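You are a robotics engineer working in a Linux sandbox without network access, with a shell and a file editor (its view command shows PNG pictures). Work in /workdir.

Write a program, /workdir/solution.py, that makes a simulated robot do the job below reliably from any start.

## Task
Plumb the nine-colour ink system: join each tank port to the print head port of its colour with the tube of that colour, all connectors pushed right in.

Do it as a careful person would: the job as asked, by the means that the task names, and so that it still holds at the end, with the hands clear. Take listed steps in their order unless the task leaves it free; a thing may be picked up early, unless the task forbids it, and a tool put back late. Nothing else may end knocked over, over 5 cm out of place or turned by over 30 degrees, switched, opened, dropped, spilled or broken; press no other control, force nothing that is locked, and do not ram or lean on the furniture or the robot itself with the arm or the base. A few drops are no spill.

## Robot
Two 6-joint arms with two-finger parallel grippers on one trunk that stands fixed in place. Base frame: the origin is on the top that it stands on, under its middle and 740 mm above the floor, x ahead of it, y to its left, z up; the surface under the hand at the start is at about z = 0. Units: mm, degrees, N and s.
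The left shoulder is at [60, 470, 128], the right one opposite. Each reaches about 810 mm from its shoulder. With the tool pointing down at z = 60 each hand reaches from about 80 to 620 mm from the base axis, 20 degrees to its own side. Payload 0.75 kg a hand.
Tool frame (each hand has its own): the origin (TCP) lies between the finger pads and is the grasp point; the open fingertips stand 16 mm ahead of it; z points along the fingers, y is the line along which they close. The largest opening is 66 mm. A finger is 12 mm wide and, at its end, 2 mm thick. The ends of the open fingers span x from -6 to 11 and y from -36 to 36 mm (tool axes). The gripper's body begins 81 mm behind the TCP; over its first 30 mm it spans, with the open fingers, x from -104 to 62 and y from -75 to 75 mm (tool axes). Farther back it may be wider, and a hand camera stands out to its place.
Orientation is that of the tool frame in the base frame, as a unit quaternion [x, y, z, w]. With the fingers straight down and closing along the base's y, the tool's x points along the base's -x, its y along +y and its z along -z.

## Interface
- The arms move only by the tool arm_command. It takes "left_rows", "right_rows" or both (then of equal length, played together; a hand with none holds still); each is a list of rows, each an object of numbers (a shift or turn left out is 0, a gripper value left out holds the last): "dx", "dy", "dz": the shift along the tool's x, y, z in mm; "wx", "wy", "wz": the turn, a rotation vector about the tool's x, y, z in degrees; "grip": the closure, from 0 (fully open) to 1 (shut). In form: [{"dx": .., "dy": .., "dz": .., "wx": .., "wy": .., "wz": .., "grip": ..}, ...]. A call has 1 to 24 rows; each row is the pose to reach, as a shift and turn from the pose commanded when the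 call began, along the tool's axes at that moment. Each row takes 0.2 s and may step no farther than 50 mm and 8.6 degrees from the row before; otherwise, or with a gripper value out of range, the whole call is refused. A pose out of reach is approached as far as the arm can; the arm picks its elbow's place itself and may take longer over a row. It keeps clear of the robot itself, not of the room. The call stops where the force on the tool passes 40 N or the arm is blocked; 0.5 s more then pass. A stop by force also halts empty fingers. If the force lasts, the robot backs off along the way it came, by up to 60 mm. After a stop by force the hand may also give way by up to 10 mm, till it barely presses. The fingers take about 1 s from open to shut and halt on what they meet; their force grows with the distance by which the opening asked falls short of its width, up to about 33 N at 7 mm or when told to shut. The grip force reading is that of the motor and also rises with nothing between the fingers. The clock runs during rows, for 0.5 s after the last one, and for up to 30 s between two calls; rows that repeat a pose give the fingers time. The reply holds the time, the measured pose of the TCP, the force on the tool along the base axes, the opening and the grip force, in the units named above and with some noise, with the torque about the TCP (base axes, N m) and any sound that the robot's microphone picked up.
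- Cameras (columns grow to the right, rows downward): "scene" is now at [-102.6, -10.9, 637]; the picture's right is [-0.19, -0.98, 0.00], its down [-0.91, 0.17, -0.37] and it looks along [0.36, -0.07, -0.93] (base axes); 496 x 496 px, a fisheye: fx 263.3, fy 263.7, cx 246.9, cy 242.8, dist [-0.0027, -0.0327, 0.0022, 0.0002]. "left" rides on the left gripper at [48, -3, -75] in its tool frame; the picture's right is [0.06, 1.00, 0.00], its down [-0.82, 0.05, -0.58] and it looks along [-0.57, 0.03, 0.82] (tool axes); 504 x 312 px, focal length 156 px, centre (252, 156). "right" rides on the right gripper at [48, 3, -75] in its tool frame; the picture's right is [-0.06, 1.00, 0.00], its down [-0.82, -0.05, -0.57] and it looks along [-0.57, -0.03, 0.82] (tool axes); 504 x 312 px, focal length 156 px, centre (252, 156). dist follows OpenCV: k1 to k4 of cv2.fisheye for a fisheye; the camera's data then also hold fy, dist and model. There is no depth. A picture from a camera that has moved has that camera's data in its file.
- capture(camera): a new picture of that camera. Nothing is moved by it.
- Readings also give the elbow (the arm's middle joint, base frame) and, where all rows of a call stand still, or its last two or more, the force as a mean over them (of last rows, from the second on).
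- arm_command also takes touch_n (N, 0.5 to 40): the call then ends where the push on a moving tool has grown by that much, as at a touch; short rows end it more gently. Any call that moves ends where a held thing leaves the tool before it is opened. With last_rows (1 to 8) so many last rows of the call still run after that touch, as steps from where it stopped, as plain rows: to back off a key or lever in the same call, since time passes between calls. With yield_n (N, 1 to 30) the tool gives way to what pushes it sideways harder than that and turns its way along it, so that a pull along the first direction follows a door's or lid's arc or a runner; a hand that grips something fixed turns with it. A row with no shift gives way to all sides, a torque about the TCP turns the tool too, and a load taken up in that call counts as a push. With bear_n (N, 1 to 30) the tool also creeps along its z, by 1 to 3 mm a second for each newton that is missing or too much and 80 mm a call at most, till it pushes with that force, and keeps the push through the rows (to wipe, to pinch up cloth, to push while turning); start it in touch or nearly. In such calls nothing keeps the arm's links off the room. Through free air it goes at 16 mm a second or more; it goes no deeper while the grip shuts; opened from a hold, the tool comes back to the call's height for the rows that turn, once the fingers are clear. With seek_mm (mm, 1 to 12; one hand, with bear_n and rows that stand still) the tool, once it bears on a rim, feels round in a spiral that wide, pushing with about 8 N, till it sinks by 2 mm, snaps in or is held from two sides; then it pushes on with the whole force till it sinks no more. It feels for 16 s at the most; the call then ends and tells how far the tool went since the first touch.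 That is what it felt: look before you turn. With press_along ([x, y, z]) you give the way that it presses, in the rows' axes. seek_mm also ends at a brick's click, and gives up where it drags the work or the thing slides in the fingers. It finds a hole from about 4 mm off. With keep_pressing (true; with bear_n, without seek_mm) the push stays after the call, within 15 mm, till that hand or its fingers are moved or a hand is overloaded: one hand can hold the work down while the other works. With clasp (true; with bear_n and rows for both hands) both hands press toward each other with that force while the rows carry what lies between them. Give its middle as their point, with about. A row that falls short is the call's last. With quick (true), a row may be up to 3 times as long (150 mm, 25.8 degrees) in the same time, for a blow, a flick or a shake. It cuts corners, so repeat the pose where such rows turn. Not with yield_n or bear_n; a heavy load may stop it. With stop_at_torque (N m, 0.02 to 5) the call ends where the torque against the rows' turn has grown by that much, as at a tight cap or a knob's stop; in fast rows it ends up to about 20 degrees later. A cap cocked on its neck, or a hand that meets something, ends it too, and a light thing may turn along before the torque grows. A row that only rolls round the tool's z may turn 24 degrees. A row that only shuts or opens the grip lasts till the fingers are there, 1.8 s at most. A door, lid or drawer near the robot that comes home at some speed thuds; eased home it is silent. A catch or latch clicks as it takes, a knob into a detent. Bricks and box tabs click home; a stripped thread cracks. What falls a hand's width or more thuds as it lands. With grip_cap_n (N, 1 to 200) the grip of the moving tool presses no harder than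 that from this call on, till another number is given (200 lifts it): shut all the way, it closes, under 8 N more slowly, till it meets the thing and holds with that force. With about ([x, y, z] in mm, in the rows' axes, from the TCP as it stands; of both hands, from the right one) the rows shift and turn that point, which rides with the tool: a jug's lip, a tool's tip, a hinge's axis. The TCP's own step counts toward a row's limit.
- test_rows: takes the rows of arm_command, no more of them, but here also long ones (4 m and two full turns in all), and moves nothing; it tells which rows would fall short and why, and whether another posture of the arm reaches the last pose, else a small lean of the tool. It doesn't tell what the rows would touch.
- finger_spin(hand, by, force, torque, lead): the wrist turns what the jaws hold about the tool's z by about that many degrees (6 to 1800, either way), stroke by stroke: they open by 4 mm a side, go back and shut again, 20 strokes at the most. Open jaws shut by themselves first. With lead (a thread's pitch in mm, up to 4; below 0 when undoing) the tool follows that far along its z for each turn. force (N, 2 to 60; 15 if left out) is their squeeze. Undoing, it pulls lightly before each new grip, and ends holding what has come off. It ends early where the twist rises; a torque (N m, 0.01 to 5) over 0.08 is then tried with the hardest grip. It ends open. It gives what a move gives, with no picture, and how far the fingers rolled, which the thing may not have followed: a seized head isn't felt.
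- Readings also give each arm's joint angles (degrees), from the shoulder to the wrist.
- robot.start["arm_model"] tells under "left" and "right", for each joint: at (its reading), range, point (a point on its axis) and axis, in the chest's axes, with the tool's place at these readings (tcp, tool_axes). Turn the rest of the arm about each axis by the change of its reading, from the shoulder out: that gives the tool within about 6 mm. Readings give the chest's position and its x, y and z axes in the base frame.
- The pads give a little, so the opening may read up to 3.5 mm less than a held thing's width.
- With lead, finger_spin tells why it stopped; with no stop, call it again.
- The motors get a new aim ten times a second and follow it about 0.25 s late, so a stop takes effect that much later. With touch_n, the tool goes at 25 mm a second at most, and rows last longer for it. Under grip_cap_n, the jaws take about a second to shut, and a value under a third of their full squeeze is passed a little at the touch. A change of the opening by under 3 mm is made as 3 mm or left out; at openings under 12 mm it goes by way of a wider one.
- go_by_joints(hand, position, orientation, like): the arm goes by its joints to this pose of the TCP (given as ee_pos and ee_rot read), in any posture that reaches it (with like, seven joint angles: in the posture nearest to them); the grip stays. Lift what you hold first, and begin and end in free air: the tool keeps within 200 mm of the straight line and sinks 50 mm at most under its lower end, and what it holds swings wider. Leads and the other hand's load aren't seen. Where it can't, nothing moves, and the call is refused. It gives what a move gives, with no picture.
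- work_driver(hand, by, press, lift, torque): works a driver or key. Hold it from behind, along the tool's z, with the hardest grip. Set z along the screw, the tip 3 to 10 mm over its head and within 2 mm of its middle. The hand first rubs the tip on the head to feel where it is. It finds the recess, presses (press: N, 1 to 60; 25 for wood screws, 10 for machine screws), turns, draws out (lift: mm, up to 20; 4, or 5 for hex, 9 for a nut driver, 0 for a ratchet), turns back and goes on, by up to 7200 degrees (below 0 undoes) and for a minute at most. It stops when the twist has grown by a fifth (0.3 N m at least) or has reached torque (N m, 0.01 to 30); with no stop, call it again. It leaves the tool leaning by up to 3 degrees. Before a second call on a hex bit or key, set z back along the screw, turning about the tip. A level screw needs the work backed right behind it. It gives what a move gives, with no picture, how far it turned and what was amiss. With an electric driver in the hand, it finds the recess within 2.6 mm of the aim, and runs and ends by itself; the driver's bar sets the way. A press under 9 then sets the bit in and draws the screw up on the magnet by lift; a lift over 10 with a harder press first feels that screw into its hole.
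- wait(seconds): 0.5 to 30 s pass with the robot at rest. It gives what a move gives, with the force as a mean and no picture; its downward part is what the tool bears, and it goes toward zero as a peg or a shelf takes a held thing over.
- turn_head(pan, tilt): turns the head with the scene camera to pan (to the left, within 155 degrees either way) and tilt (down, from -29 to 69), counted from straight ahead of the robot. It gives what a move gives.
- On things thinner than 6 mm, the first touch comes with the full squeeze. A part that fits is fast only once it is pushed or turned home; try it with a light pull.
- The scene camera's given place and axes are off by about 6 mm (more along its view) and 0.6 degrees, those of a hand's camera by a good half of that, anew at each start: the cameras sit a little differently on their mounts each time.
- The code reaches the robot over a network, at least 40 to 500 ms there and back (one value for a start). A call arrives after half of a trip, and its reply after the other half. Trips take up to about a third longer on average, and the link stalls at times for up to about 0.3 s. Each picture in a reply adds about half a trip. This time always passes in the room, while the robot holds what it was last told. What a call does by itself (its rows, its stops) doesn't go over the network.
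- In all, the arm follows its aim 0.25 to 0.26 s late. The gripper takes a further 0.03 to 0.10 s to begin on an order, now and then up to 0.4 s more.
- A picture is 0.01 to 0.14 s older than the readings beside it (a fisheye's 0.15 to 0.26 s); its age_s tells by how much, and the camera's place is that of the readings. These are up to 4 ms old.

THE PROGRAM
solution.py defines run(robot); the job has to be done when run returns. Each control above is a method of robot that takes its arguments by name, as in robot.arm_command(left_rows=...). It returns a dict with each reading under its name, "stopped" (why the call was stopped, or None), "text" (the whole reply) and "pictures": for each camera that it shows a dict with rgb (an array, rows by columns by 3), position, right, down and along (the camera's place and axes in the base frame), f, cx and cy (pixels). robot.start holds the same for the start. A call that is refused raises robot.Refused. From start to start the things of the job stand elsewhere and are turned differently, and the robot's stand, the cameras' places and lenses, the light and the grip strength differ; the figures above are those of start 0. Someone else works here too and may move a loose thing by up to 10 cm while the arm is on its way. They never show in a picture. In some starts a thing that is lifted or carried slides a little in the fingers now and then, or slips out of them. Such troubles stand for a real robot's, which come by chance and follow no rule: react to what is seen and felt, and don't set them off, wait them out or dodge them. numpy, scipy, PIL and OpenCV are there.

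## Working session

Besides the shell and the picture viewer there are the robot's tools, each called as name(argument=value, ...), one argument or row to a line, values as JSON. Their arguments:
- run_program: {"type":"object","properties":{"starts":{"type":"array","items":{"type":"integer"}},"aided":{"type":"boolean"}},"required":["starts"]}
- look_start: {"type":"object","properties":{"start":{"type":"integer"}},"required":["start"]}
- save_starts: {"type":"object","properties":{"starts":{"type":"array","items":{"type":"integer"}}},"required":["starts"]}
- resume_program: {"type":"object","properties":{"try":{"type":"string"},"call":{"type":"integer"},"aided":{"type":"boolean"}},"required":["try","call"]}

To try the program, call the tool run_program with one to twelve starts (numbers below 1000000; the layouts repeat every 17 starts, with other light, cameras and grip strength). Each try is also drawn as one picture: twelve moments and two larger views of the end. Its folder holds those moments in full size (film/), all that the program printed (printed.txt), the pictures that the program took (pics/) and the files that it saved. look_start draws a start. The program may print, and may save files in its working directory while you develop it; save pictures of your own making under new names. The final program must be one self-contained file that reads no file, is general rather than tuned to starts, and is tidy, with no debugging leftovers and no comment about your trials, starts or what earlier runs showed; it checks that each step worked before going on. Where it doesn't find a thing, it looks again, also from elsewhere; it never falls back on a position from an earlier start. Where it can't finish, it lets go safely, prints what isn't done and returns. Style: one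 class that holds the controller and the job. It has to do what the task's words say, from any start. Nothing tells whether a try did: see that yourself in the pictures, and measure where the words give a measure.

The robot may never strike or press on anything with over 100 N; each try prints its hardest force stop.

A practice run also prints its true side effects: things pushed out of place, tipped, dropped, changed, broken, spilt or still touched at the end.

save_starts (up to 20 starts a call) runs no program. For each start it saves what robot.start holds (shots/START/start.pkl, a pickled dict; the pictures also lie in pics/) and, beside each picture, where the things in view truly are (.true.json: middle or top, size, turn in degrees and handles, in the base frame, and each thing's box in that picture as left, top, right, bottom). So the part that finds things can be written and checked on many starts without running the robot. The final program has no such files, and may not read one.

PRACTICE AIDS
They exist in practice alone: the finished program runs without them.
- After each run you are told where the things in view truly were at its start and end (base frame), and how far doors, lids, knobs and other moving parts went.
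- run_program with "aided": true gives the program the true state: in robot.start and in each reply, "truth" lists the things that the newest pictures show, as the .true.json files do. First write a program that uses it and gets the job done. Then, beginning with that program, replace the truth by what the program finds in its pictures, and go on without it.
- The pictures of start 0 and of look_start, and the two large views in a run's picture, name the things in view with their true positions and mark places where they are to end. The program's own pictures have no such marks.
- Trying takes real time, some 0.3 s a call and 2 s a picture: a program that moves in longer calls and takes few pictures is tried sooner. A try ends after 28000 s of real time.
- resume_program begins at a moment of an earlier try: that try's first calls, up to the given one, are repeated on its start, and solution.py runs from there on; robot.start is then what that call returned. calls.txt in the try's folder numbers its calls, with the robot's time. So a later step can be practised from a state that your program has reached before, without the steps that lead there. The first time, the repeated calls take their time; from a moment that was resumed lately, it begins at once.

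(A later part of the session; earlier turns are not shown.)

```bash
cd /workdir/dev; python3 t37.py 3__0:43 4__0:51 3__9:663 5_19:1324 5_19:440 3__7:599 3__7:589 3__7:22 3_15:124 5_22:518 5_31:1077 5_31:822 k4_15:404 k5_33:49 k3__7:24 2>&1
```

```text
3__0:43 best 0.87 [307.0, -161.0] -91 [1.09, 0.97, 0.01, 0.29, 0.0, 0.0, 0.61]
3__0:43 TRUE 0.71 [397.0, -188.0] -92 [1.01, 0.99, 0.0, 0.0, 0.0, 0.0, 1.09]
4__0:51 best 0.77 [306.0, -160.0] -90 [1.05, 0.95, 0.01, 0.29, 0.0, 0.0, 0.59]
4__0:51 TRUE 0.72 [397.0, -187.0] -93 [1.02, 0.99, 0.0, 0.0, 0.0, 0.0, 1.06]
3__9:663 best 0.80 [253.0, -44.0] 54 [1.03, 0.91, 0.01, 0.1, 0.0, 0.0, 1.05]
5_19:1324 best 1.05 [407.0, 286.0] -112 [1.05, 0.84, 0.02, 0.47, 0.0, 0.07, 0.81]
5_19:440 best 0.72 [393.0, 306.0] -106 [1.02, 0.95, 0.01, 0.0, 0.0, 0.0, 0.86]
3__7:599 best 0.38 [374.0, -62.0] 84 [0.68, 0.68, 0.09, 0.0, 0.0, 0.01, 0.92]
3__7:589 best 0.24 [368.0, 125.0] -94 [0.6, 0.52, 0.21, 0.7, 1.0, 0.08, 0.66]
3__7:589 TRUE 0.11 [373.0, -73.0] -94 [0.63, 0.71, 0.1, 0.1, 1.0, 0.0, 1.01]
3__7:22 best 0.66 [381.0, 598.0] -121 [0.96, 0.95, 0.0, 0.35, 1.0, 0.0, 0.97]
3__7:22 TRUE 0.00 [373.0, 465.0] 89 0
3_15:124 best 0.44 [525.0, 502.0] -161 [0.68, 0.8, 0.02, 0.13, 0.0, 0.37, 0.83]
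3_15:124 TRUE 0.70 [488.0, 373.0] 57 [0.92, 0.97, 0.0, 0.53, 0.0, 0.57, 0.79]
5_22:518 best 0.30 [345.0, -312.0] -142 [0.8, 0.84, 0.0, 0.26, 1.0, 0.0, 0.61]
5_31:1077 best 0.31 [273.0, 536.0] 88 [0.7, 0.63, 0.0, 0.51, 1.0, 0.0, 0.81]
5_31:822 best 0.42 [395.0, 561.0] 58 [0.72, 0.75, 0.0, 0.0, 0.0, 0.0, 1.13]
5_31:822 TRUE 0.41 [327.0, 537.0] 70 [0.71, 0.7, 0.01, 0.36, 1.0, 0.0, 0.86]
k4_15:404 best 0.51 [299.0, -324.0] 108 [0.97, 1.0, 0.01, 0.14, 1.0, 0.0, 0.25]
k4_15:404 TRUE 0.37 [343.0, -126.0] -96 [0.89, 0.77, 0.01, 0.07, 0.0, 0.0, 0.54]
k5_33:49 best 0.62 [310.0, -333.0] 93 [0.93, 0.98, 0.02, 0.24, 1.0, 0.0, 0.27]
k5_33:49 TRUE 0.00 [298.0, -167.0] -89 0
k3__7:24 best 0.65 [188.0, 481.0] 125 [0.95, 0.78, 0.05, 0.04, 0.0, 0.06, 0.35]
```

View /workdir/pics/a.png

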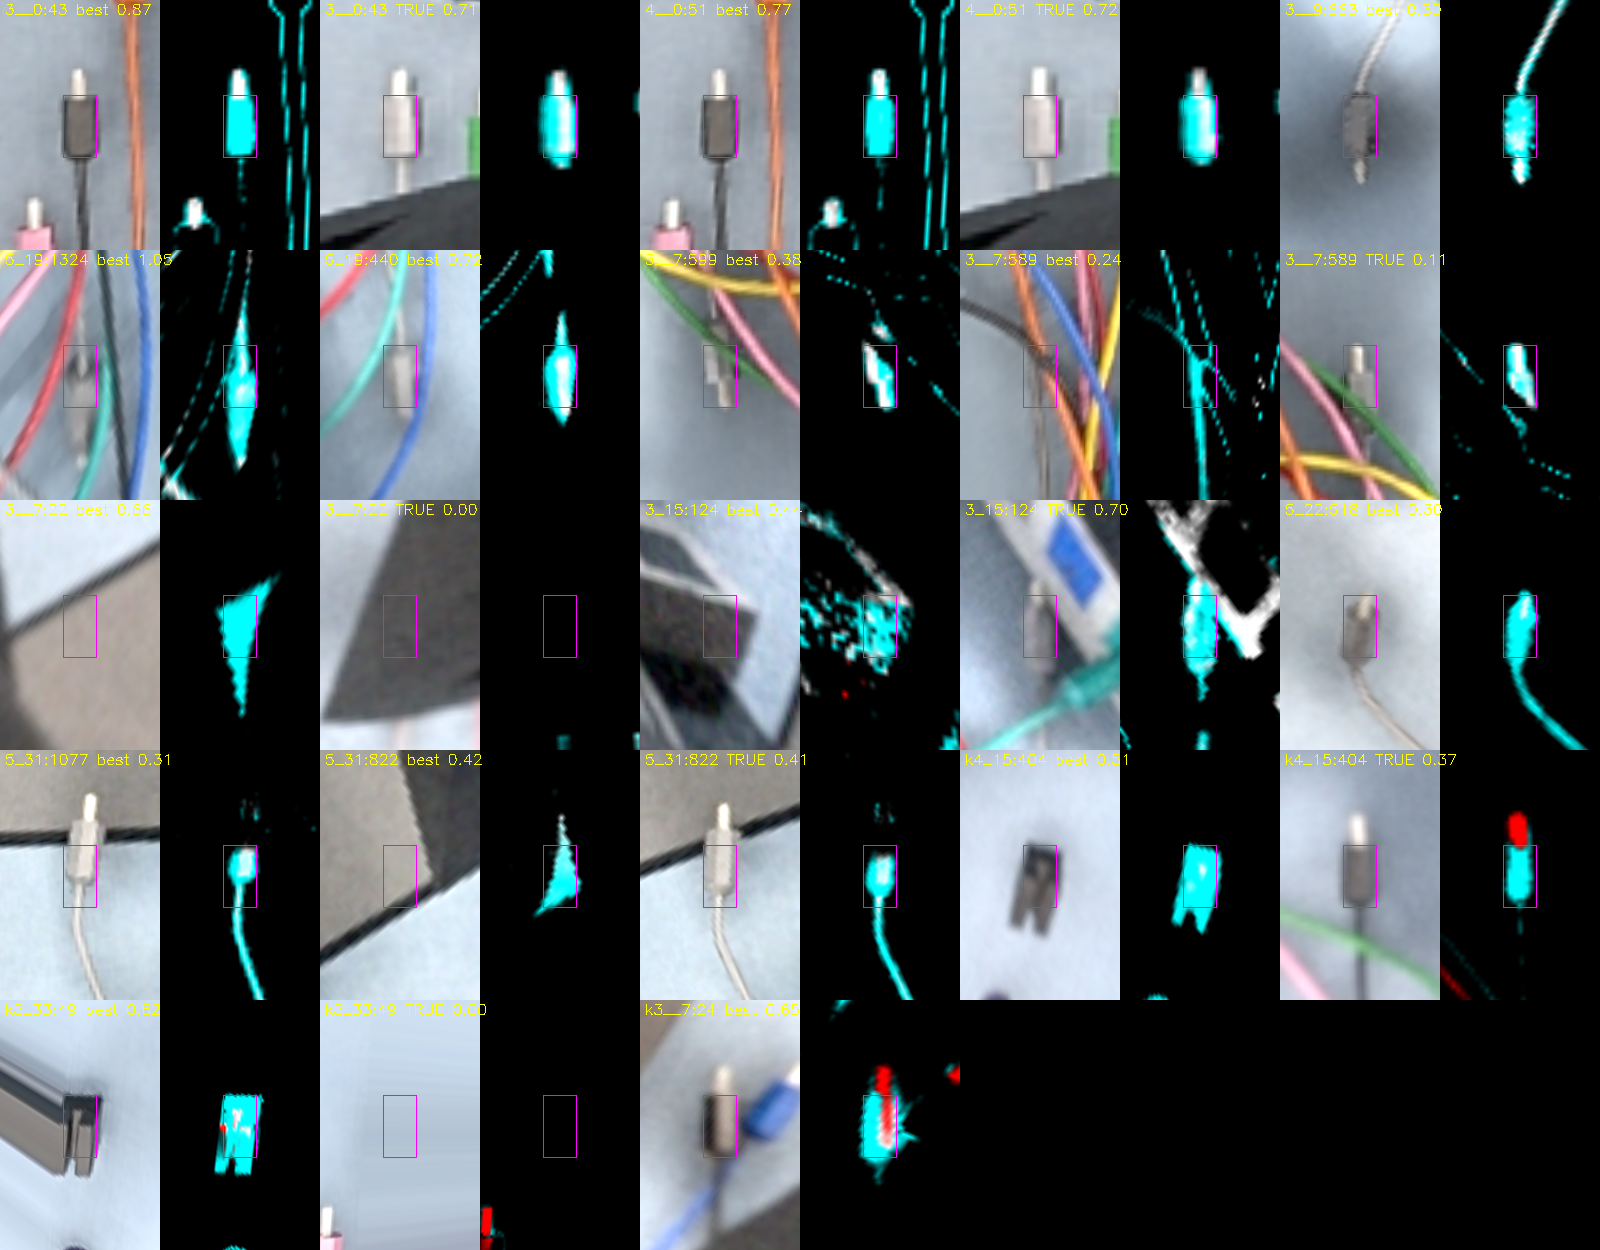

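```bash
cd /workdir/dev && wc -l src/* && cat src/00_head.py src/10_kin.py src/20_move.py && cat build.py ed.py
```

```text
  139 src/00_head.py
  103 src/10_kin.py
  120 src/20_move.py
  238 src/30_panel.py
  204 src/40_find.py
  227 src/50_grasp.py
  203 src/60_plug.py
  167 src/70_job.py
 1401 total
"""Plumbs a nine-colour ink system: every tube joins the tank and print head ports of its colour.

Lengths are in mm and forces in N. Poses are (position, rotation matrix) in the base frame.
"""
from contextlib import suppress
from itertools import islice
from types import SimpleNamespace

import cv2
import numpy as np
from scipy.optimize import least_squares, linear_sum_assignment
from scipy.spatial.transform import Rotation

# Colours as they look once the light blue table has been balanced to TABLE.
INKS = dict(black=(.16, .16, .18), grey=(.62, .62, .64), blue=(.14, .35, .85),
            teal=(.15, .72, .68), red=(.85, .15, .22), pink=(1, .6, .78),
            yellow=(1, .88, .15), orange=(1, .5, .15), green=(.2, .65, .22))
NAMES = list(INKS)
RGB = np.array(list(INKS.values()))
TABLE = np.array([.84, 1, 1.14])
CONTRAST = np.log(1.05 / (RGB + .05))  # of a white panel against the colour patch round a port

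# For black and grey: the lightness against the table at which doubt begins, and is complete.
SHADES = {NAMES.index('black'): (.45, .8), NAMES.index('grey'): (.68, .35)}
FAINT, CLEAR = .55, .82  # scores at which a connector is worth a look, and is believed

PORT_HEIGHT = 40
TUBE = 585      # length of a tube, between the middles of its connectors
RADIUS = 6.5    # of a connector's body, which runs from 18 behind its middle to 7 ahead of it
TIP = 18        # from a connector's middle to the tip of its pin
TILT = 22       # degrees, at which the fingers' front edges stand upright
OPENING = 24    # of the fingers while the hand looks past them
SNUG = 17       # opening at which they just clear a connector
UP = np.array([0, 0, 1.])

# Of the joints from the shoulder out, in N mm per radian.
STIFFNESS = np.array([140, 400, 350, 55, 125, 15]) * 1000

# Outline of an open fingertip in the tool's x and y, 16 mm ahead of the TCP.
FINGERTIP = np.array([[-11.5, 39.1], [-0.8, 33.3], [9.2, 33.4], [5.9, 44]])

# Spread of an arm's unknowns: six joint offsets and four sags (degrees), camera turn (degrees),
# tool shift, shoulder height, and the shift and turn of the panel that the arm serves.
ARM_SPREAD = np.array([.7, 1, 1, 2, 2, 4, .5, .5, .5, .5, .4, .4, .4, 2, 2, 2, 3, 15, 15, 2])


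def turn(vector):
    """Rotation matrix of a rotation vector in radians."""
    return cv2.Rodrigues(np.asarray(vector, float))[0]


def turn_of(matrix):
    """Rotation vector of a rotation matrix, in radians."""
    skew = (matrix - matrix.T)[[2, 0, 1], [1, 2, 0]] / 2
    sine = np.linalg.norm(skew)
    return skew * (np.arctan2(sine, (np.trace(matrix) - 1) / 2) / sine if sine > 1e-12 else 1)


def yawed(degrees):
    return turn(UP * np.radians(degrees))


def posture(yaw, tilt, lean=0):
    """Fingers down, facing yaw, tips tilted forward and the hand leaning to its right."""
    return Rotation.from_euler('ZXY', [yaw, lean, -tilt], degrees=True).as_matrix() * [-1, 1, -1]


def chroma(colour):
    return colour / (colour.sum(-1, keepdims=True) + 1e-6)


def sample(image, pixels):
    """Values of an image at an array of (column, row) pairs, with a last axis of channels."""
    grid = pixels.reshape(-1, pixels.shape[-2], 2).astype(np.float32)
    values = cv2.remap(image, grid, None, cv2.INTER_LINEAR, borderMode=cv2.BORDER_REPLICATE)
    return values.reshape(*pixels.shape[:-1], -1)


def project(view, points, pose=None):
    """Pixels at which a view shows points; pose replaces the view's own camera pose."""
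    place, axes = pose or view.pose
    rays = (points - place) @ axes
    if view.fisheye is None:
        return rays[..., :2] / np.maximum(rays[..., 2:], 1e-3) * view.focus + view.centre
    radius = np.linalg.norm(rays[..., :2], axis=-1, keepdims=True) + 1e-9
    angle = np.arctan2(radius, rays[..., 2:])
    angle = angle * np.polyval([*view.fisheye[::-1], 1], angle ** 2)
    return rays[..., :2] * angle / radius * view.focus + view.centre


def ramp(value, low, high):
    return np.clip((value - low) / (high - low), 0, 1)


def grid(*axes):
    """Every combination of the given coordinates, as rows."""
    return np.stack(np.meshgrid(*axes, indexing='ij'), -1).reshape(-1, len(axes))


def mismatch(step, contrast):
    """How unlike a patch's contrast a step in the logarithm of the colour is."""
    return 4 * ((step - contrast) ** 2).sum(-1) / (contrast ** 2).sum(-1)


def raised(pose, by):
    return pose[0] + UP * by, pose[1]


def heard(reply, sound):
    return any(line.startswith('heard') and sound in line for line in reply['text'].splitlines())


def wrapped(degrees):
    return (degrees + 180) % 360 - 180


def lying(x, y, yaw):
    """A connector or a piece of tube on the table, with the way in which it points."""
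    return SimpleNamespace(place=np.array([x, y, RADIUS]), yaw=wrapped(yaw), score=0, awkwardness=None,
                           ahead=yawed(yaw)[:, 0], aside=yawed(yaw)[:, 1])


class Setback(Exception):
    """A step did not work out and has to be tried afresh."""


class InkPlumber:
    """Controls both arms and their cameras, and does the job with them."""

    def __init__(self, robot):
        self.robot = robot
        self.random = np.random.default_rng(0)
        self.pops, self.troubles = [], {}
        self.arms = [self.describe_arm('left', 1, 'tank'), self.describe_arm('right', -1, 'print head')]
        self.left, self.right = self.arms

    def other(self, arm):
        return self.right if arm is self.left else self.left

    # ---------------------------------------------------------------- kinematics

    def describe_arm(self, name, side, serves):
        start = self.robot.start
        model, picture = start['arm_model'][name], start['pictures'][name]
        chest = np.array(start['chest position'])
        joints = [i for i, (low, high) in enumerate(model['range']) if high > low]
        axes = np.array(model['axis'])[joints]
        arm = SimpleNamespace(
            name=name, side=side, serves=serves, joints=joints, zero=np.radians(model['at'])[joints],
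            limits=np.radians(model['range'])[joints].T,
            points=np.array(model['point'])[joints] + chest,
            axes=axes / np.linalg.norm(axes, axis=1, keepdims=True),
            home=(model['tcp'] + chest, Rotation.from_matrix(model['tool_axes']).as_matrix().T),
            errors=np.zeros(len(ARM_SPREAD)), sightings={}, panel=None, known={}, plugged=set(),
            held=None, snapped=False, overview=None, table=[],
            way=np.zeros(6), trim=np.zeros(3), anchored=False)
        arm.limits[0, 2] = np.radians(13)  # the elbow is straight just short of this
        self.take_readings(arm, start)
        arm.plan = arm.neutral = arm.q
        place, axes = arm.aim = self.chain(arm, arm.q)[:2]
        camera = np.array([picture['right'], picture['down'], picture['along']]).T
        arm.mount = arm.given_mount = (axes.T @ (picture['position'] - place),
                                       Rotation.from_matrix(axes.T @ camera).as_matrix())
        return arm

    def take_readings(self, arm, reply):
        read = lambda key: np.array(reply[f'{arm.name}_{key}'])
        pose = read('ee_pos'), Rotation.from_quat(read('ee_rot')).as_matrix()
        rough = np.radians(read('joint angles'))[arm.joints]
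        arm.q = self.solve(arm, pose, rough, self.chain)[0]
        arm.force, arm.width, arm.squeeze = read('wrist_force'), float(read('grip_width')), read('grasp_force')
        self.listen(arm, reply)

    def listen(self, arm, reply):
        """Notes if a connector is heard to snap in, and where the hand was if one comes loose."""
        arm.snapped |= heard(reply, 'snap')
        if heard(reply, 'pop'):
            self.pops.append(self.tool(arm)[0])

    @staticmethod
    def chain(arm, q):
        """Nominal tool pose and Jacobian for joint readings q."""
        axes, shift = np.eye(3), np.zeros(3)
        lines, points = np.empty((2, 6, 3))
        for i, (axis, point, angle) in enumerate(zip(arm.axes, arm.points, q - arm.zero)):
            lines[i], points[i] = axes @ axis, axes @ point + shift
            axes = axes @ turn(axis * angle)
            shift = points[i] - axes @ point
        place = axes @ arm.home[0] + shift
        levers = place - points
        moments = lines[:, [1, 2, 0]] * levers[:, [2, 0, 1]] - lines[:, [2, 0, 1]] * levers[:, [1, 2, 0]]
        return place, axes @ arm.home[1], np.vstack([moments.T, lines.T])

    def true_chain(self, arm, q, errors=None):
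        """Tool pose and Jacobian with the arm's joint offsets and sag allowed for."""
        errors = arm.errors if errors is None else errors
        lever = self.chain(arm, q)[2][2]
        load = np.array([(lever[1] - lever[4]) / 400, (lever[2] - lever[4]) / 300,
                         lever[3] / 200, lever[4] / 200])
        offsets = errors[:6].copy()
        offsets[1:5] += load * errors[6:10]
        place, axes, jacobian = self.chain(arm, q + np.radians(offsets))
        return place + axes @ errors[13:16] + UP * errors[16], axes, jacobian

    def solve(self, arm, pose, q, chain=None):
        """Joint readings near q that give a tool pose, and by how far they miss it."""
        weights = np.array([1, 1, 1, 200, 200, 200])
        for _ in range(40):
            place, axes, jacobian = (chain or self.true_chain)(arm, q)
            miss = np.r_[pose[0] - place, turn_of(pose[1] @ axes.T)] * weights
            if np.linalg.norm(miss) < .01:
                break
            jacobian = jacobian * weights[:, None]
            jacobian *= np.where(miss @ jacobian < 0, q > arm.limits[0], q < arm.limits[1])
            step = np.linalg.solve(jacobian.T @ jacobian + (4 + miss @ miss / 5) * np.eye(6), miss @ jacobian)
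            q = np.clip(q + step * min(1, .3 / np.abs(step).max()), *arm.limits)
        return q, np.linalg.norm(miss)

    def tool(self, arm):
        return self.true_chain(arm, arm.q)[:2]

    def camera(self, arm, q, errors=None):
        errors = arm.errors if errors is None else errors
        place, axes, _ = self.true_chain(arm, q, errors)
        return place + axes @ arm.mount[0], axes @ turn(np.radians(errors[10:13])) @ arm.mount[1]

    def reaches(self, arm, pose):
        """Whether a pose can be taken with room to spare in every joint."""
        q, miss = self.solve(arm, pose, arm.neutral)
        room = np.degrees(np.minimum(q - arm.limits[0], arm.limits[1] - q))
        return miss < .5 and (room > [5, 5, 14, 5, 4, 4]).all()

    def clears_robot(self, arm, pose):
        """Whether the hand keeps clear of the robot's own body at a pose and a little beyond it."""
        nearest = min((arm.points[0] - pose[0]) * [1, 1, 0], -pose[0] * [1, 1, 0], key=np.linalg.norm)
        if np.linalg.norm(nearest) > 240:
            return True
        beyond = pose[0] + 4 * nearest / np.linalg.norm(nearest) - 7 * UP, pose[1]
        poses = [(np.array([300, 100 + 300 * arm.side, 250]), posture(0, 0)),
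                 self.chain(arm, self.solve(arm, beyond, arm.neutral)[0])[:2]]
        return 'row 2' not in self.robot.test_rows(**{arm.name + '_rows': self.rows(arm, poses)})['text']

    # ---------------------------------------------------------------- motion

    def lag(self, arm, q, way):
        """How far the command has to lead joints that move in the directions way."""
        place, axes, jacobian = self.chain(arm, q)
        reach = np.linalg.norm((place - 200 * axes[:, 2] - arm.points[0])[:2]) / 400
        weight = np.array([0, -1.2 * reach, -.35, jacobian[2, 3] / 600, jacobian[2, 4] / 600, 0])
        friction = np.array([.13, .55 * reach + .47, .41, .1, .17, .12])
        return np.radians(weight + friction * way)

    @staticmethod
    def between(start, end, step, angle):
        """Poses along the straight way to end, at most step mm and angle degrees apart."""
        shift, spin = end[0] - start[0], turn_of(end[1] @ start[1].T)
        count = int(max(np.linalg.norm(shift) / step, np.degrees(np.linalg.norm(spin)) / angle)) + 1
        return [(start[0] + shift * t, turn(spin * t) @ start[1])
                for t in np.arange(1, count + 1) / count]

    @staticmethod
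    def rows(arm, poses, grip=None):
        """Nominal poses as shifts and turns from the pose that was commanded last."""
        place, axes = arm.aim
        rows = []
        for pose in poses:
            values = np.r_[axes.T @ (pose[0] - place), np.degrees(turn_of(axes.T @ pose[1]))]
            rows.append(dict(zip(('dx', 'dy', 'dz', 'wx', 'wy', 'wz'), values.tolist())))
            if grip is not None:
                rows[-1]['grip'] = float(np.clip(1 - grip / 65.5, 0, 1))
        return rows

    def command(self, arm, poses, grip=None):
        try:
            reply = self.robot.arm_command(**{arm.name + '_rows': self.rows(arm, poses, grip)})
        except self.robot.Refused as refusal:
            arm.plan, arm.anchored = arm.q, False
            raise Setback('a move was refused') from refusal
        self.take_readings(arm, reply)
        arm.aim = poses[-1]
        if reply['stopped'] or 'out of reach' in reply['text']:
            arm.anchored = False
        if reply['stopped']:
            arm.plan, arm.way = arm.q, np.zeros(6)
            arm.aim = self.chain(arm, arm.q + self.lag(arm, arm.q, arm.way))[:2]
            if arm.held and 'left the tool' in reply['text']:
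                raise Setback('it slipped out of the fingers')
        return reply

    def play(self, arm, aims, grip=None, hold=2):
        """Commands a series of joint angles, and holds the last so that the arm settles."""
        poses = [arm.aim]
        for aim in aims:
            poses += self.between(poses[-1], self.chain(arm, aim)[:2], 49, 8.4)
        poses += poses[-1:] * hold
        for first in range(1, len(poses), 24):
            reply = self.command(arm, poses[first:first + 24], grip)
            if reply['stopped']:
                break
        return reply

    def move(self, arm, *poses, grip=None, hold=2):
        """Moves the tool through true poses, leading each joint by its friction and weight."""
        q, way, pose, aims = arm.plan, arm.way, self.true_chain(arm, arm.plan)[:2], []
        for goal in poses:
            for pose in self.between(pose, (goal[0] + arm.trim, goal[1]), 38, 7.2):
                target, miss = self.solve(arm, pose, q)
                if miss > 60:
                    raise Setback('a pose is out of reach')
                way = np.where(np.abs(target - q) > np.radians(.02), np.sign(target - q), way)
                q = target
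                aims.append(q + self.lag(arm, q, way))
        arm.plan, arm.way = q, way
        return self.play(arm, aims, grip, hold)

    def glide(self, arm, *poses, gain=.6, grip=None):
        """A step of a straight approach. What it misses by is returned, and made up for next time."""
        self.move(arm, *poses, grip=grip)
        miss = poses[-1][0] - self.tool(arm)[0]
        arm.trim = np.clip(arm.trim + gain * miss, -4, 4)
        return miss

    def travel(self, arm, pose, *further, grip=None):
        """Goes to a pose by a way that passes high over the tubes."""
        arm.trim = np.zeros(3)
        high = lambda end: raised(end, max(0, 95 - end[0][2]))
        if not arm.anchored:
            self.move(arm, high(self.tool(arm)))
            self.anchor(arm, self.chain(arm, arm.q)[:2])
        route = [high(self.true_chain(arm, arm.plan)[:2]), high(pose)]
        if any(map(self.hits_panel, self.between(*route, 20, 10)[:-1])):
            route[1:1] = [(place - [50, 0, 0], axes) for place, axes in route]
        change = self.solve(arm, pose, arm.neutral)[0] - arm.plan
        if abs(change[5] - change[0]) > 2.8:  # the short way round would end at the wrist's stop
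            half = len(route) // 2
            route.insert(half, ((route[half - 1][0] + route[half][0]) / 2, posture(0, TILT)))
        if self.move(arm, *route, pose, *further, grip=grip)['stopped']:
            raise Setback('the hand met something on its way')

    def anchor(self, arm, pose):
        """Commands a pose outright, since after a stop the last command is only roughly known."""
        with suppress(self.robot.Refused):
            self.take_readings(arm, self.robot.go_by_joints(
                hand=arm.name, position=pose[0].tolist(),
                orientation=Rotation.from_matrix(pose[1]).as_quat().tolist()))
            arm.aim, arm.plan, arm.way, arm.anchored = pose, arm.q, np.zeros(6), True

    def push(self, arm, pose, force):
        """Holds the tool at a pose and winds up the soft joints so that it exerts a force."""
        arm.plan = self.solve(arm, pose, arm.plan)[0]
        windup = force @ self.chain(arm, arm.plan)[2][:3] / STIFFNESS
        return self.play(arm, [arm.plan + self.lag(arm, arm.plan, arm.way) + windup], hold=3)

    def relax(self, arm):
        """Lets the arm rest where it is, pressing on nothing."""
        arm.plan, arm.way = arm.q, np.zeros(6)
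        self.play(arm, [arm.q + self.lag(arm, arm.q, arm.way)], hold=0)

    def set_grip(self, arm, width):
        if self.command(arm, [arm.aim], width)['stopped']:  # a stop halts the fingers, too
            self.command(arm, [arm.aim], width)

import sys,glob
src=''.join(open(f).read() for f in sorted(glob.glob('/workdir/dev/src/*.py')))
open('/workdir/dev/core.py','w').write(src)
if len(sys.argv)>1:
    if sys.argv[1]=='final': open('/workdir/solution.py','w').write(src)
    else: open('/workdir/solution.py','w').write(src+'\n\n'+open('/workdir/dev/dbg.py').read()+'\n\n'+open(sys.argv[1]).read())
def sub(f,a,b,n=1):
    p='/workdir/dev/src/'+f; s=open(p).read(); assert s.count(a)>=1,(f,a); assert n==0 or s.count(a)==n,(f,a,s.count(a)); open(p,'w').write(s.replace(a,b))
def between(f,a,b,new):
    p='/workdir/dev/src/'+f; s=open(p).read(); i=s.index(a); j=s.index(b,i) if b else len(s); open(p,'w').write(s[:i]+new+s[j:])
```

```bash
cd /workdir/dev && cat src/30_panel.py
```

```text
    # ---------------------------------------------------------------- panels and calibration

    def look(self, arm=None):
        """A new picture from an arm's camera, or from the head."""
        name = arm.name if arm else 'scene'
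        reply = self.robot.capture(camera=name)
        self.listen(arm or self.left, reply)
        picture = reply['pictures'][name]
        given = (np.array(picture['position']),
                 np.array([picture['right'], picture['down'], picture['along']]).T)
        if arm:
            axes = given[1] @ arm.given_mount[1].T
            arm.q = self.solve(arm, (given[0] - axes @ arm.given_mount[0], axes), arm.q, self.chain)[0]
        return SimpleNamespace(
            image=picture['rgb'].astype(np.float32), arm=arm, q=arm and arm.q, width=arm and arm.width,
            pose=self.camera(arm, arm.q) if arm else given, fisheye=picture.get('dist'),
            focus=np.array([picture['f'], picture.get('fy', picture['f'])], np.float32),
            centre=np.array([picture['cx'], picture['cy']], np.float32))

    def find_panels(self, view):
        """Finds the tanks' and the print head's row of ports, and the order of their colours."""
        xs, ys = np.arange(150, 750, 2.), np.arange(-550, 700, 2.)
        x, y = np.meshgrid(xs, ys, indexing='ij')
        level = lambda z: sample(view.image, project(view, np.dstack([x, y, 0 * x + z])))
        balance = TABLE / np.median(level(0)[:150, 175:500].reshape(-1, 3), 0)
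        like = lambda image, colour, spread: np.exp(
            -((chroma(image) - chroma(np.array(colour))) ** 2).sum(-1) / spread ** 2)
        floor, foot, ports, roof = (level(z) * balance for z in (0, 19, 43, 66))
        floor, roof = np.roll(floor, 4, 0), np.roll(roof, -5, 0)
        shade = np.clip(1.5 * (1 - roof.mean(-1) / (foot.mean(-1) + .05)), 0, 1)
        frame = like(foot, (1, 1, 1), .05) + like(floor, TABLE, .03) + shade * like(roof, (1, 1, 1), .08)
        pale = np.log(cv2.blur(ports, (1, 9)).min(-1) + .05)
        ports = cv2.blur(ports, (7, 9))
        tone = ports.mean(-1) / (cv2.blur(foot, (5, 3)).mean(-1) + .02)
        inks = np.dstack([like(ports, RGB[0], .1) * np.exp(-((tone - .25) / .25) ** 2),
                          like(ports, RGB[1], .035) * np.exp(-((tone - .8) / .3) ** 2),
                          *(like(ports, colour, .15) for colour in RGB[2:])]).astype(np.float32)
        unclaimed, panels = np.ones(x.shape), []
        inner = lambda image, by: image[40 + by[0]:by[0] - 40, 90 + by[1]:by[1] - 90]
        for pitch in (38, 30):
            found = []
            for yaw in range(-24, 25, 2):
                steps = np.outer(4.5 - np.arange(19) / 2, yawed(yaw)[:2, 1]) * pitch / 2
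                steps = np.rint(steps).astype(int)
                score = np.max([inner(inks, step) for step in steps[1::2]], 0).sum(-1)
                for before, step, after in zip(steps[::2], steps[1::2], steps[2::2]):
                    gaps = np.minimum(inner(pale, before), inner(pale, after)) - inner(pale, step)
                    score = score + inner(frame, step) / 2 + 2 * np.clip(gaps, -.3, .3)
                score *= inner(unclaimed, (0, 0))
                i, j = np.unravel_index(score.argmax(), score.shape)
                found.append((score[i, j], xs[i + 40], ys[j + 90], yaw))
            score, *place, yaw = max(found)
            unclaimed[np.hypot(x - place[0], y - place[1]) < 250] = 0
            spots = np.array([[[0, (4 - i) * pitch + u, 43 + v] for u in (-5, 0, 5) for v in (-6, 0, 6)]
                              for i in range(9)]) @ yawed(yaw).T + [*place, 0]
            seen = sample(view.image, project(view, spots)).mean(1) * balance
            tones = np.log(seen.mean(1) / seen.mean())[:, None] - np.log(RGB.mean(1) / RGB.mean())
            cost = ((chroma(seen)[:, None] - chroma(RGB)) ** 2).sum(-1) + .01 * tones ** 2
            panels.append(SimpleNamespace(pitch=pitch, guess=np.array([*place, yaw]),
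                                          score=score, order=linear_sum_assignment(cost)[1].tolist()))
        return panels

    @staticmethod
    def panel_pose(arm, errors=None):
        """Middle of the foot of the arm's panel; its x points into the ports."""
        x, y, yaw = arm.panel.guess + (arm.errors if errors is None else errors)[17:20]
        return np.array([x, y, 0]), yawed(yaw)

    def port(self, arm, ink):
        place, axes = self.panel_pose(arm)
        across = (4 - arm.panel.order.index(ink)) * arm.panel.pitch
        return place + axes @ [0, across, PORT_HEIGHT], axes

    def camera_at_panel(self, arm, q, errors=None):
        (place, axes), (origin, frame) = self.camera(arm, q, errors), self.panel_pose(arm, errors)
        return frame.T @ (place - origin), frame.T @ axes

    @staticmethod
    def patch_edges(panel, slots):
        """For places in a panel's row: points on the edges of the colour patch, and their normals."""
        points = np.r_[grid([0], [-13, 13], np.linspace(30, 61, 6)),
                       grid([0], np.linspace(-9.5, 9.5, 4), [27, 64.2])]
        normals = np.r_[grid([0], [-1, 1], [0] * 6), grid([0], [0] * 4, [-1, 1])]
        points = points + np.outer(4 - slots, [0, panel.pitch, 0])[:, None]
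        return np.float32(np.broadcast_arrays(points, normals))

    @staticmethod
    def in_picture(view, points, pose, margin):
        """Whether points lie before the camera and at most margin pixels outside its picture."""
        half = np.array(view.image.shape[1::-1]) / 2
        inside = (np.abs(project(view, points, pose) - half) < half + margin).all(-1)
        return inside & ((points - pose[0]) @ pose[1][:, 2] > 30)

    def fit_panel(self, view, spread):
        """Camera pose in the panel's frame from the patch edges, searched within spread."""
        place, axes = start = self.camera_at_panel(view.arm, view.q)
        pivot = place + 100 * axes[:, 2]
        points, normals = self.patch_edges(view.arm.panel, np.arange(9)).reshape(2, -1, 3)
        contrast = np.repeat(CONTRAST[view.arm.panel.order], len(points) // 9, 0).astype(np.float32)
        keep = self.in_picture(view, points, start, 40) & (np.linalg.norm(points - place, axis=1) < 330)
        points, normals, contrast = points[keep], normals[keep], contrast[keep]
        if len(points) < 20:
            return None

        def shifted(change):
            spin = Rotation.from_rotvec(np.radians(change[..., 3:])).as_matrix()
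            return spin @ (place - pivot) + pivot + change[..., :3], spin @ axes

        logs = np.log(cv2.GaussianBlur(view.image, (0, 0), .7) + 6)
        change, scatter = np.zeros(6), np.diag(spread ** 2)
        for depth in (5, 5, 4, 4, 3, 3, 2.5, 2, 2, 1.5, 1.5):
            trials = self.random.multivariate_normal(change, scatter, 600)
            places, frames = shifted(trials)
            poses = places[:, None].astype(np.float32), frames.astype(np.float32)
            outer, inner = (sample(logs, project(view, points + offset * normals, poses))
                            for offset in (min(depth, 2), -depth))
            score = np.exp(-mismatch(outer - inner, contrast)).sum(1) - ((trials / spread) ** 2).sum(1) / 2
            best = trials[np.argsort(-score)[:30]]
            change, scatter = best.mean(0), np.cov(best.T) * 1.4 + .03 * np.eye(6)
        across = np.linspace(-2, 2, 17)[:, None]
        for _ in range(4):
            pose = shifted(change)
            cuts = sample(view.image, project(view, points[:, None] + across * normals[:, None], pose))
            inner, outer = cuts[:, :3].mean(1), cuts[:, -3:].mean(1)
            rise = (outer - inner) / (((outer - inner) ** 2).sum(-1, keepdims=True) + 1e-6)
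            offset = 2.125 - ((cuts - inner[:, None]) * rise[:, None]).sum((1, 2)) / 4
            pixels = project(view, points, pose)
            good = ((mismatch(np.log((outer + 6) / (inner + 6)), contrast) < 1.3) & (np.abs(offset) < 1.3)
                    & self.in_picture(view, points, pose, -4))
            if good.sum() < 12:
                return None
            seen = project(view, points + offset[:, None] * normals, pose)[good]
            along = (project(view, points + np.cross(normals, [1, 0, 0]), pose) - pixels)[good]
            normal = along[:, ::-1] * [1, -1] / np.linalg.norm(along, axis=1, keepdims=True)
            gaps = lambda trial: ((project(view, points[good], shifted(trial)) - seen) * normal).sum(1)
            gap = gaps(change)
            slopes = np.array([gaps(change + nudge) - gap for nudge in .01 * np.eye(6)]) / .01
            weighted = slopes / (1 + (gap / .5) ** 2) / .4 ** 2
            information = weighted @ slopes.T
            change = change - np.linalg.solve(information + np.diag(spread ** -2),
                                              weighted @ gap + change / spread ** 2)
        doubt = np.linalg.inv(information + 1e-4 * np.eye(6)) + np.diag([.3] * 3 + [.1] * 3) ** 2
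        return SimpleNamespace(q=view.q, pose=shifted(change), pivot=pivot + change[:3], change=change,
                               weight=np.linalg.cholesky(np.linalg.inv(doubt)).T, support=good.sum())

    def sight_panel(self, view, label, spread, tries=1):
        """Adds a view of the panel to the arm's calibration, in place of one of the same label."""
        arm = view.arm
        fits = [self.fit_panel(view, np.repeat(spread, 3).astype(float)) for _ in range(tries)]
        fit = max(filter(None, fits), key=lambda fit: fit.support, default=None)
        if fit is None or fit.support < 25:
            return False
        arm.sightings[label] = fit

        def misfit(errors):
            terms = [errors / ARM_SPREAD]
            for seen in arm.sightings.values():
                place, axes = self.camera_at_panel(arm, seen.q, errors)
                spin = axes @ seen.pose[1].T
                shift = place + spin @ (seen.pivot - seen.pose[0]) - seen.pivot
                term = seen.weight @ np.r_[shift, np.degrees(turn_of(spin))]
                terms.append(term / (1 + term @ term / 100) ** .25)
            return np.concatenate(terms)

        arm.errors = least_squares(misfit, arm.errors, x_scale=ARM_SPREAD, method='lm', max_nfev=90).x
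        view.pose = self.camera(arm, view.q)
        return True

    def fit_fingertips(self, arm, views):
        """Corrects the camera's place on the hand by the outline of the open fingertips."""
        bright = np.sort([view.image.mean(-1) for view in views], 0)[-2]
        bright = np.log(cv2.GaussianBlur(bright, (0, 0), .8) + 10)
        points, normals = [], []
        for start, end in zip(FINGERTIP, FINGERTIP[1:]):
            normal = (end - start)[::-1] * [1, -1] / np.linalg.norm(end - start)
            for side in (-1, 1):
                points += [[*((start + (end - start) * t) * [1, side]), 16] for t in np.linspace(.1, .9, 8)]
                normals += [[*(normal * [1, side]), 0]] * 8
        place, axes = arm.mount
        for span in (9, 4, 1.5, .6):
            steps = np.linspace(-span, span, 15)
            places = place + np.stack(np.meshgrid(steps, steps, steps), -1).reshape(-1, 1, 3)
            depth = max(.7, span / 4) * np.array(normals)
            outer, inner = (sample(bright, project(views[0], points + side * depth, (places, axes)))
                            for side in (1, -1))
            place = places[(outer - inner).sum((1, 2)).argmax(), 0]
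        arm.mount = place, axes

    def confirm_row(self, arm, views):
        """Reads the ports' colours afresh from close by, also for a row that lies one port farther
        to either side. Takes the best reading, and tells whether it is the one that was assumed."""
        panel, fits, weights = arm.panel, 0, 1
        points, normals = self.patch_edges(panel, np.arange(-1, 10))
        for view in views:
            pose = self.camera_at_panel(arm, view.q)
            logs = np.log(cv2.GaussianBlur(view.image, (0, 0), .7) + 6)
            outer, inner = (project(view, points + offset * normals, pose) for offset in (2, -2.5))
            weight = self.in_picture(view, points, pose, -4) * ((outer - inner) ** 2).sum(-1)
            step = sample(logs, outer) - sample(logs, inner)
            fits += (np.exp(-mismatch(step[:, :, None], CONTRAST) / 2) * weight[..., None]).sum(1)
            weights += weight.sum(1, keepdims=True)
        readings = []
        for shift in (-1, 0, 1):
            row = (fits / weights)[1 - shift:10 - shift]
            slots, inks = linear_sum_assignment(-row)
            readings.append((row[slots, inks].sum(), shift, inks.tolist()))
        self.note('row', [(round(float(r[0]), 2), ''.join(map(str, r[2]))) for r in readings])
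        _, shift, order = max(readings)
        confirmed, panel.order = shift == 0 and order == panel.order, order
        panel.guess[:2] += shift * panel.pitch * self.panel_pose(arm)[1][:2, 1]
        return confirmed

    def calibrate(self, arm):
        """Learns the arm's errors from views of its panel in different postures."""
        side, end = arm.side, 4 * arm.panel.pitch
        self.anchor(arm, (self.tool(arm)[0], posture(0, 0)))
        arm.neutral = arm.q
        for _ in range(3):
            views, arm.errors, arm.sightings = [], np.zeros(len(ARM_SPREAD)), {}
            arm.mount = arm.given_mount
            for back, across, height, yaw, tilt, lean in (
                    (170, -40, 130, 0, 22, 0), (110, -70, 90, 0, 20, 0), (90, 0, 80, 0, 20, 20),
                    (100, -20, 80, -35, 20, 10), (90, -30, 80, 40, 20, 0), (110, -50, 75, 80, 20, 10),
                    (65, -end, 65, 0, 22, 0), (65, end, 65, 0, 22, 20), (130, 40, 110, 0, 5, 10)):
                origin, frame = self.panel_pose(arm)
                self.move(arm, (origin + frame @ [-back, -side * across, height],
                                frame @ posture(side * yaw, tilt, -side * lean)), grip=66)
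                views.append(self.look(arm))
                spread, tries = ((3, 1.5), 1) if arm.sightings else ((10, 3.5), 4)
                self.sight_panel(views[-1], len(views), spread, tries)
                if len(views) == 6 and len(arm.sightings) < 4:
                    raise Setback('the panel is not where it seemed')
            if self.confirm_row(arm, views):
                self.fit_fingertips(arm, views)
                self.sight_panel(views[-1], len(views), (3, 1.5))
                return
        raise Setback('the colours of the ports cannot be read')
```

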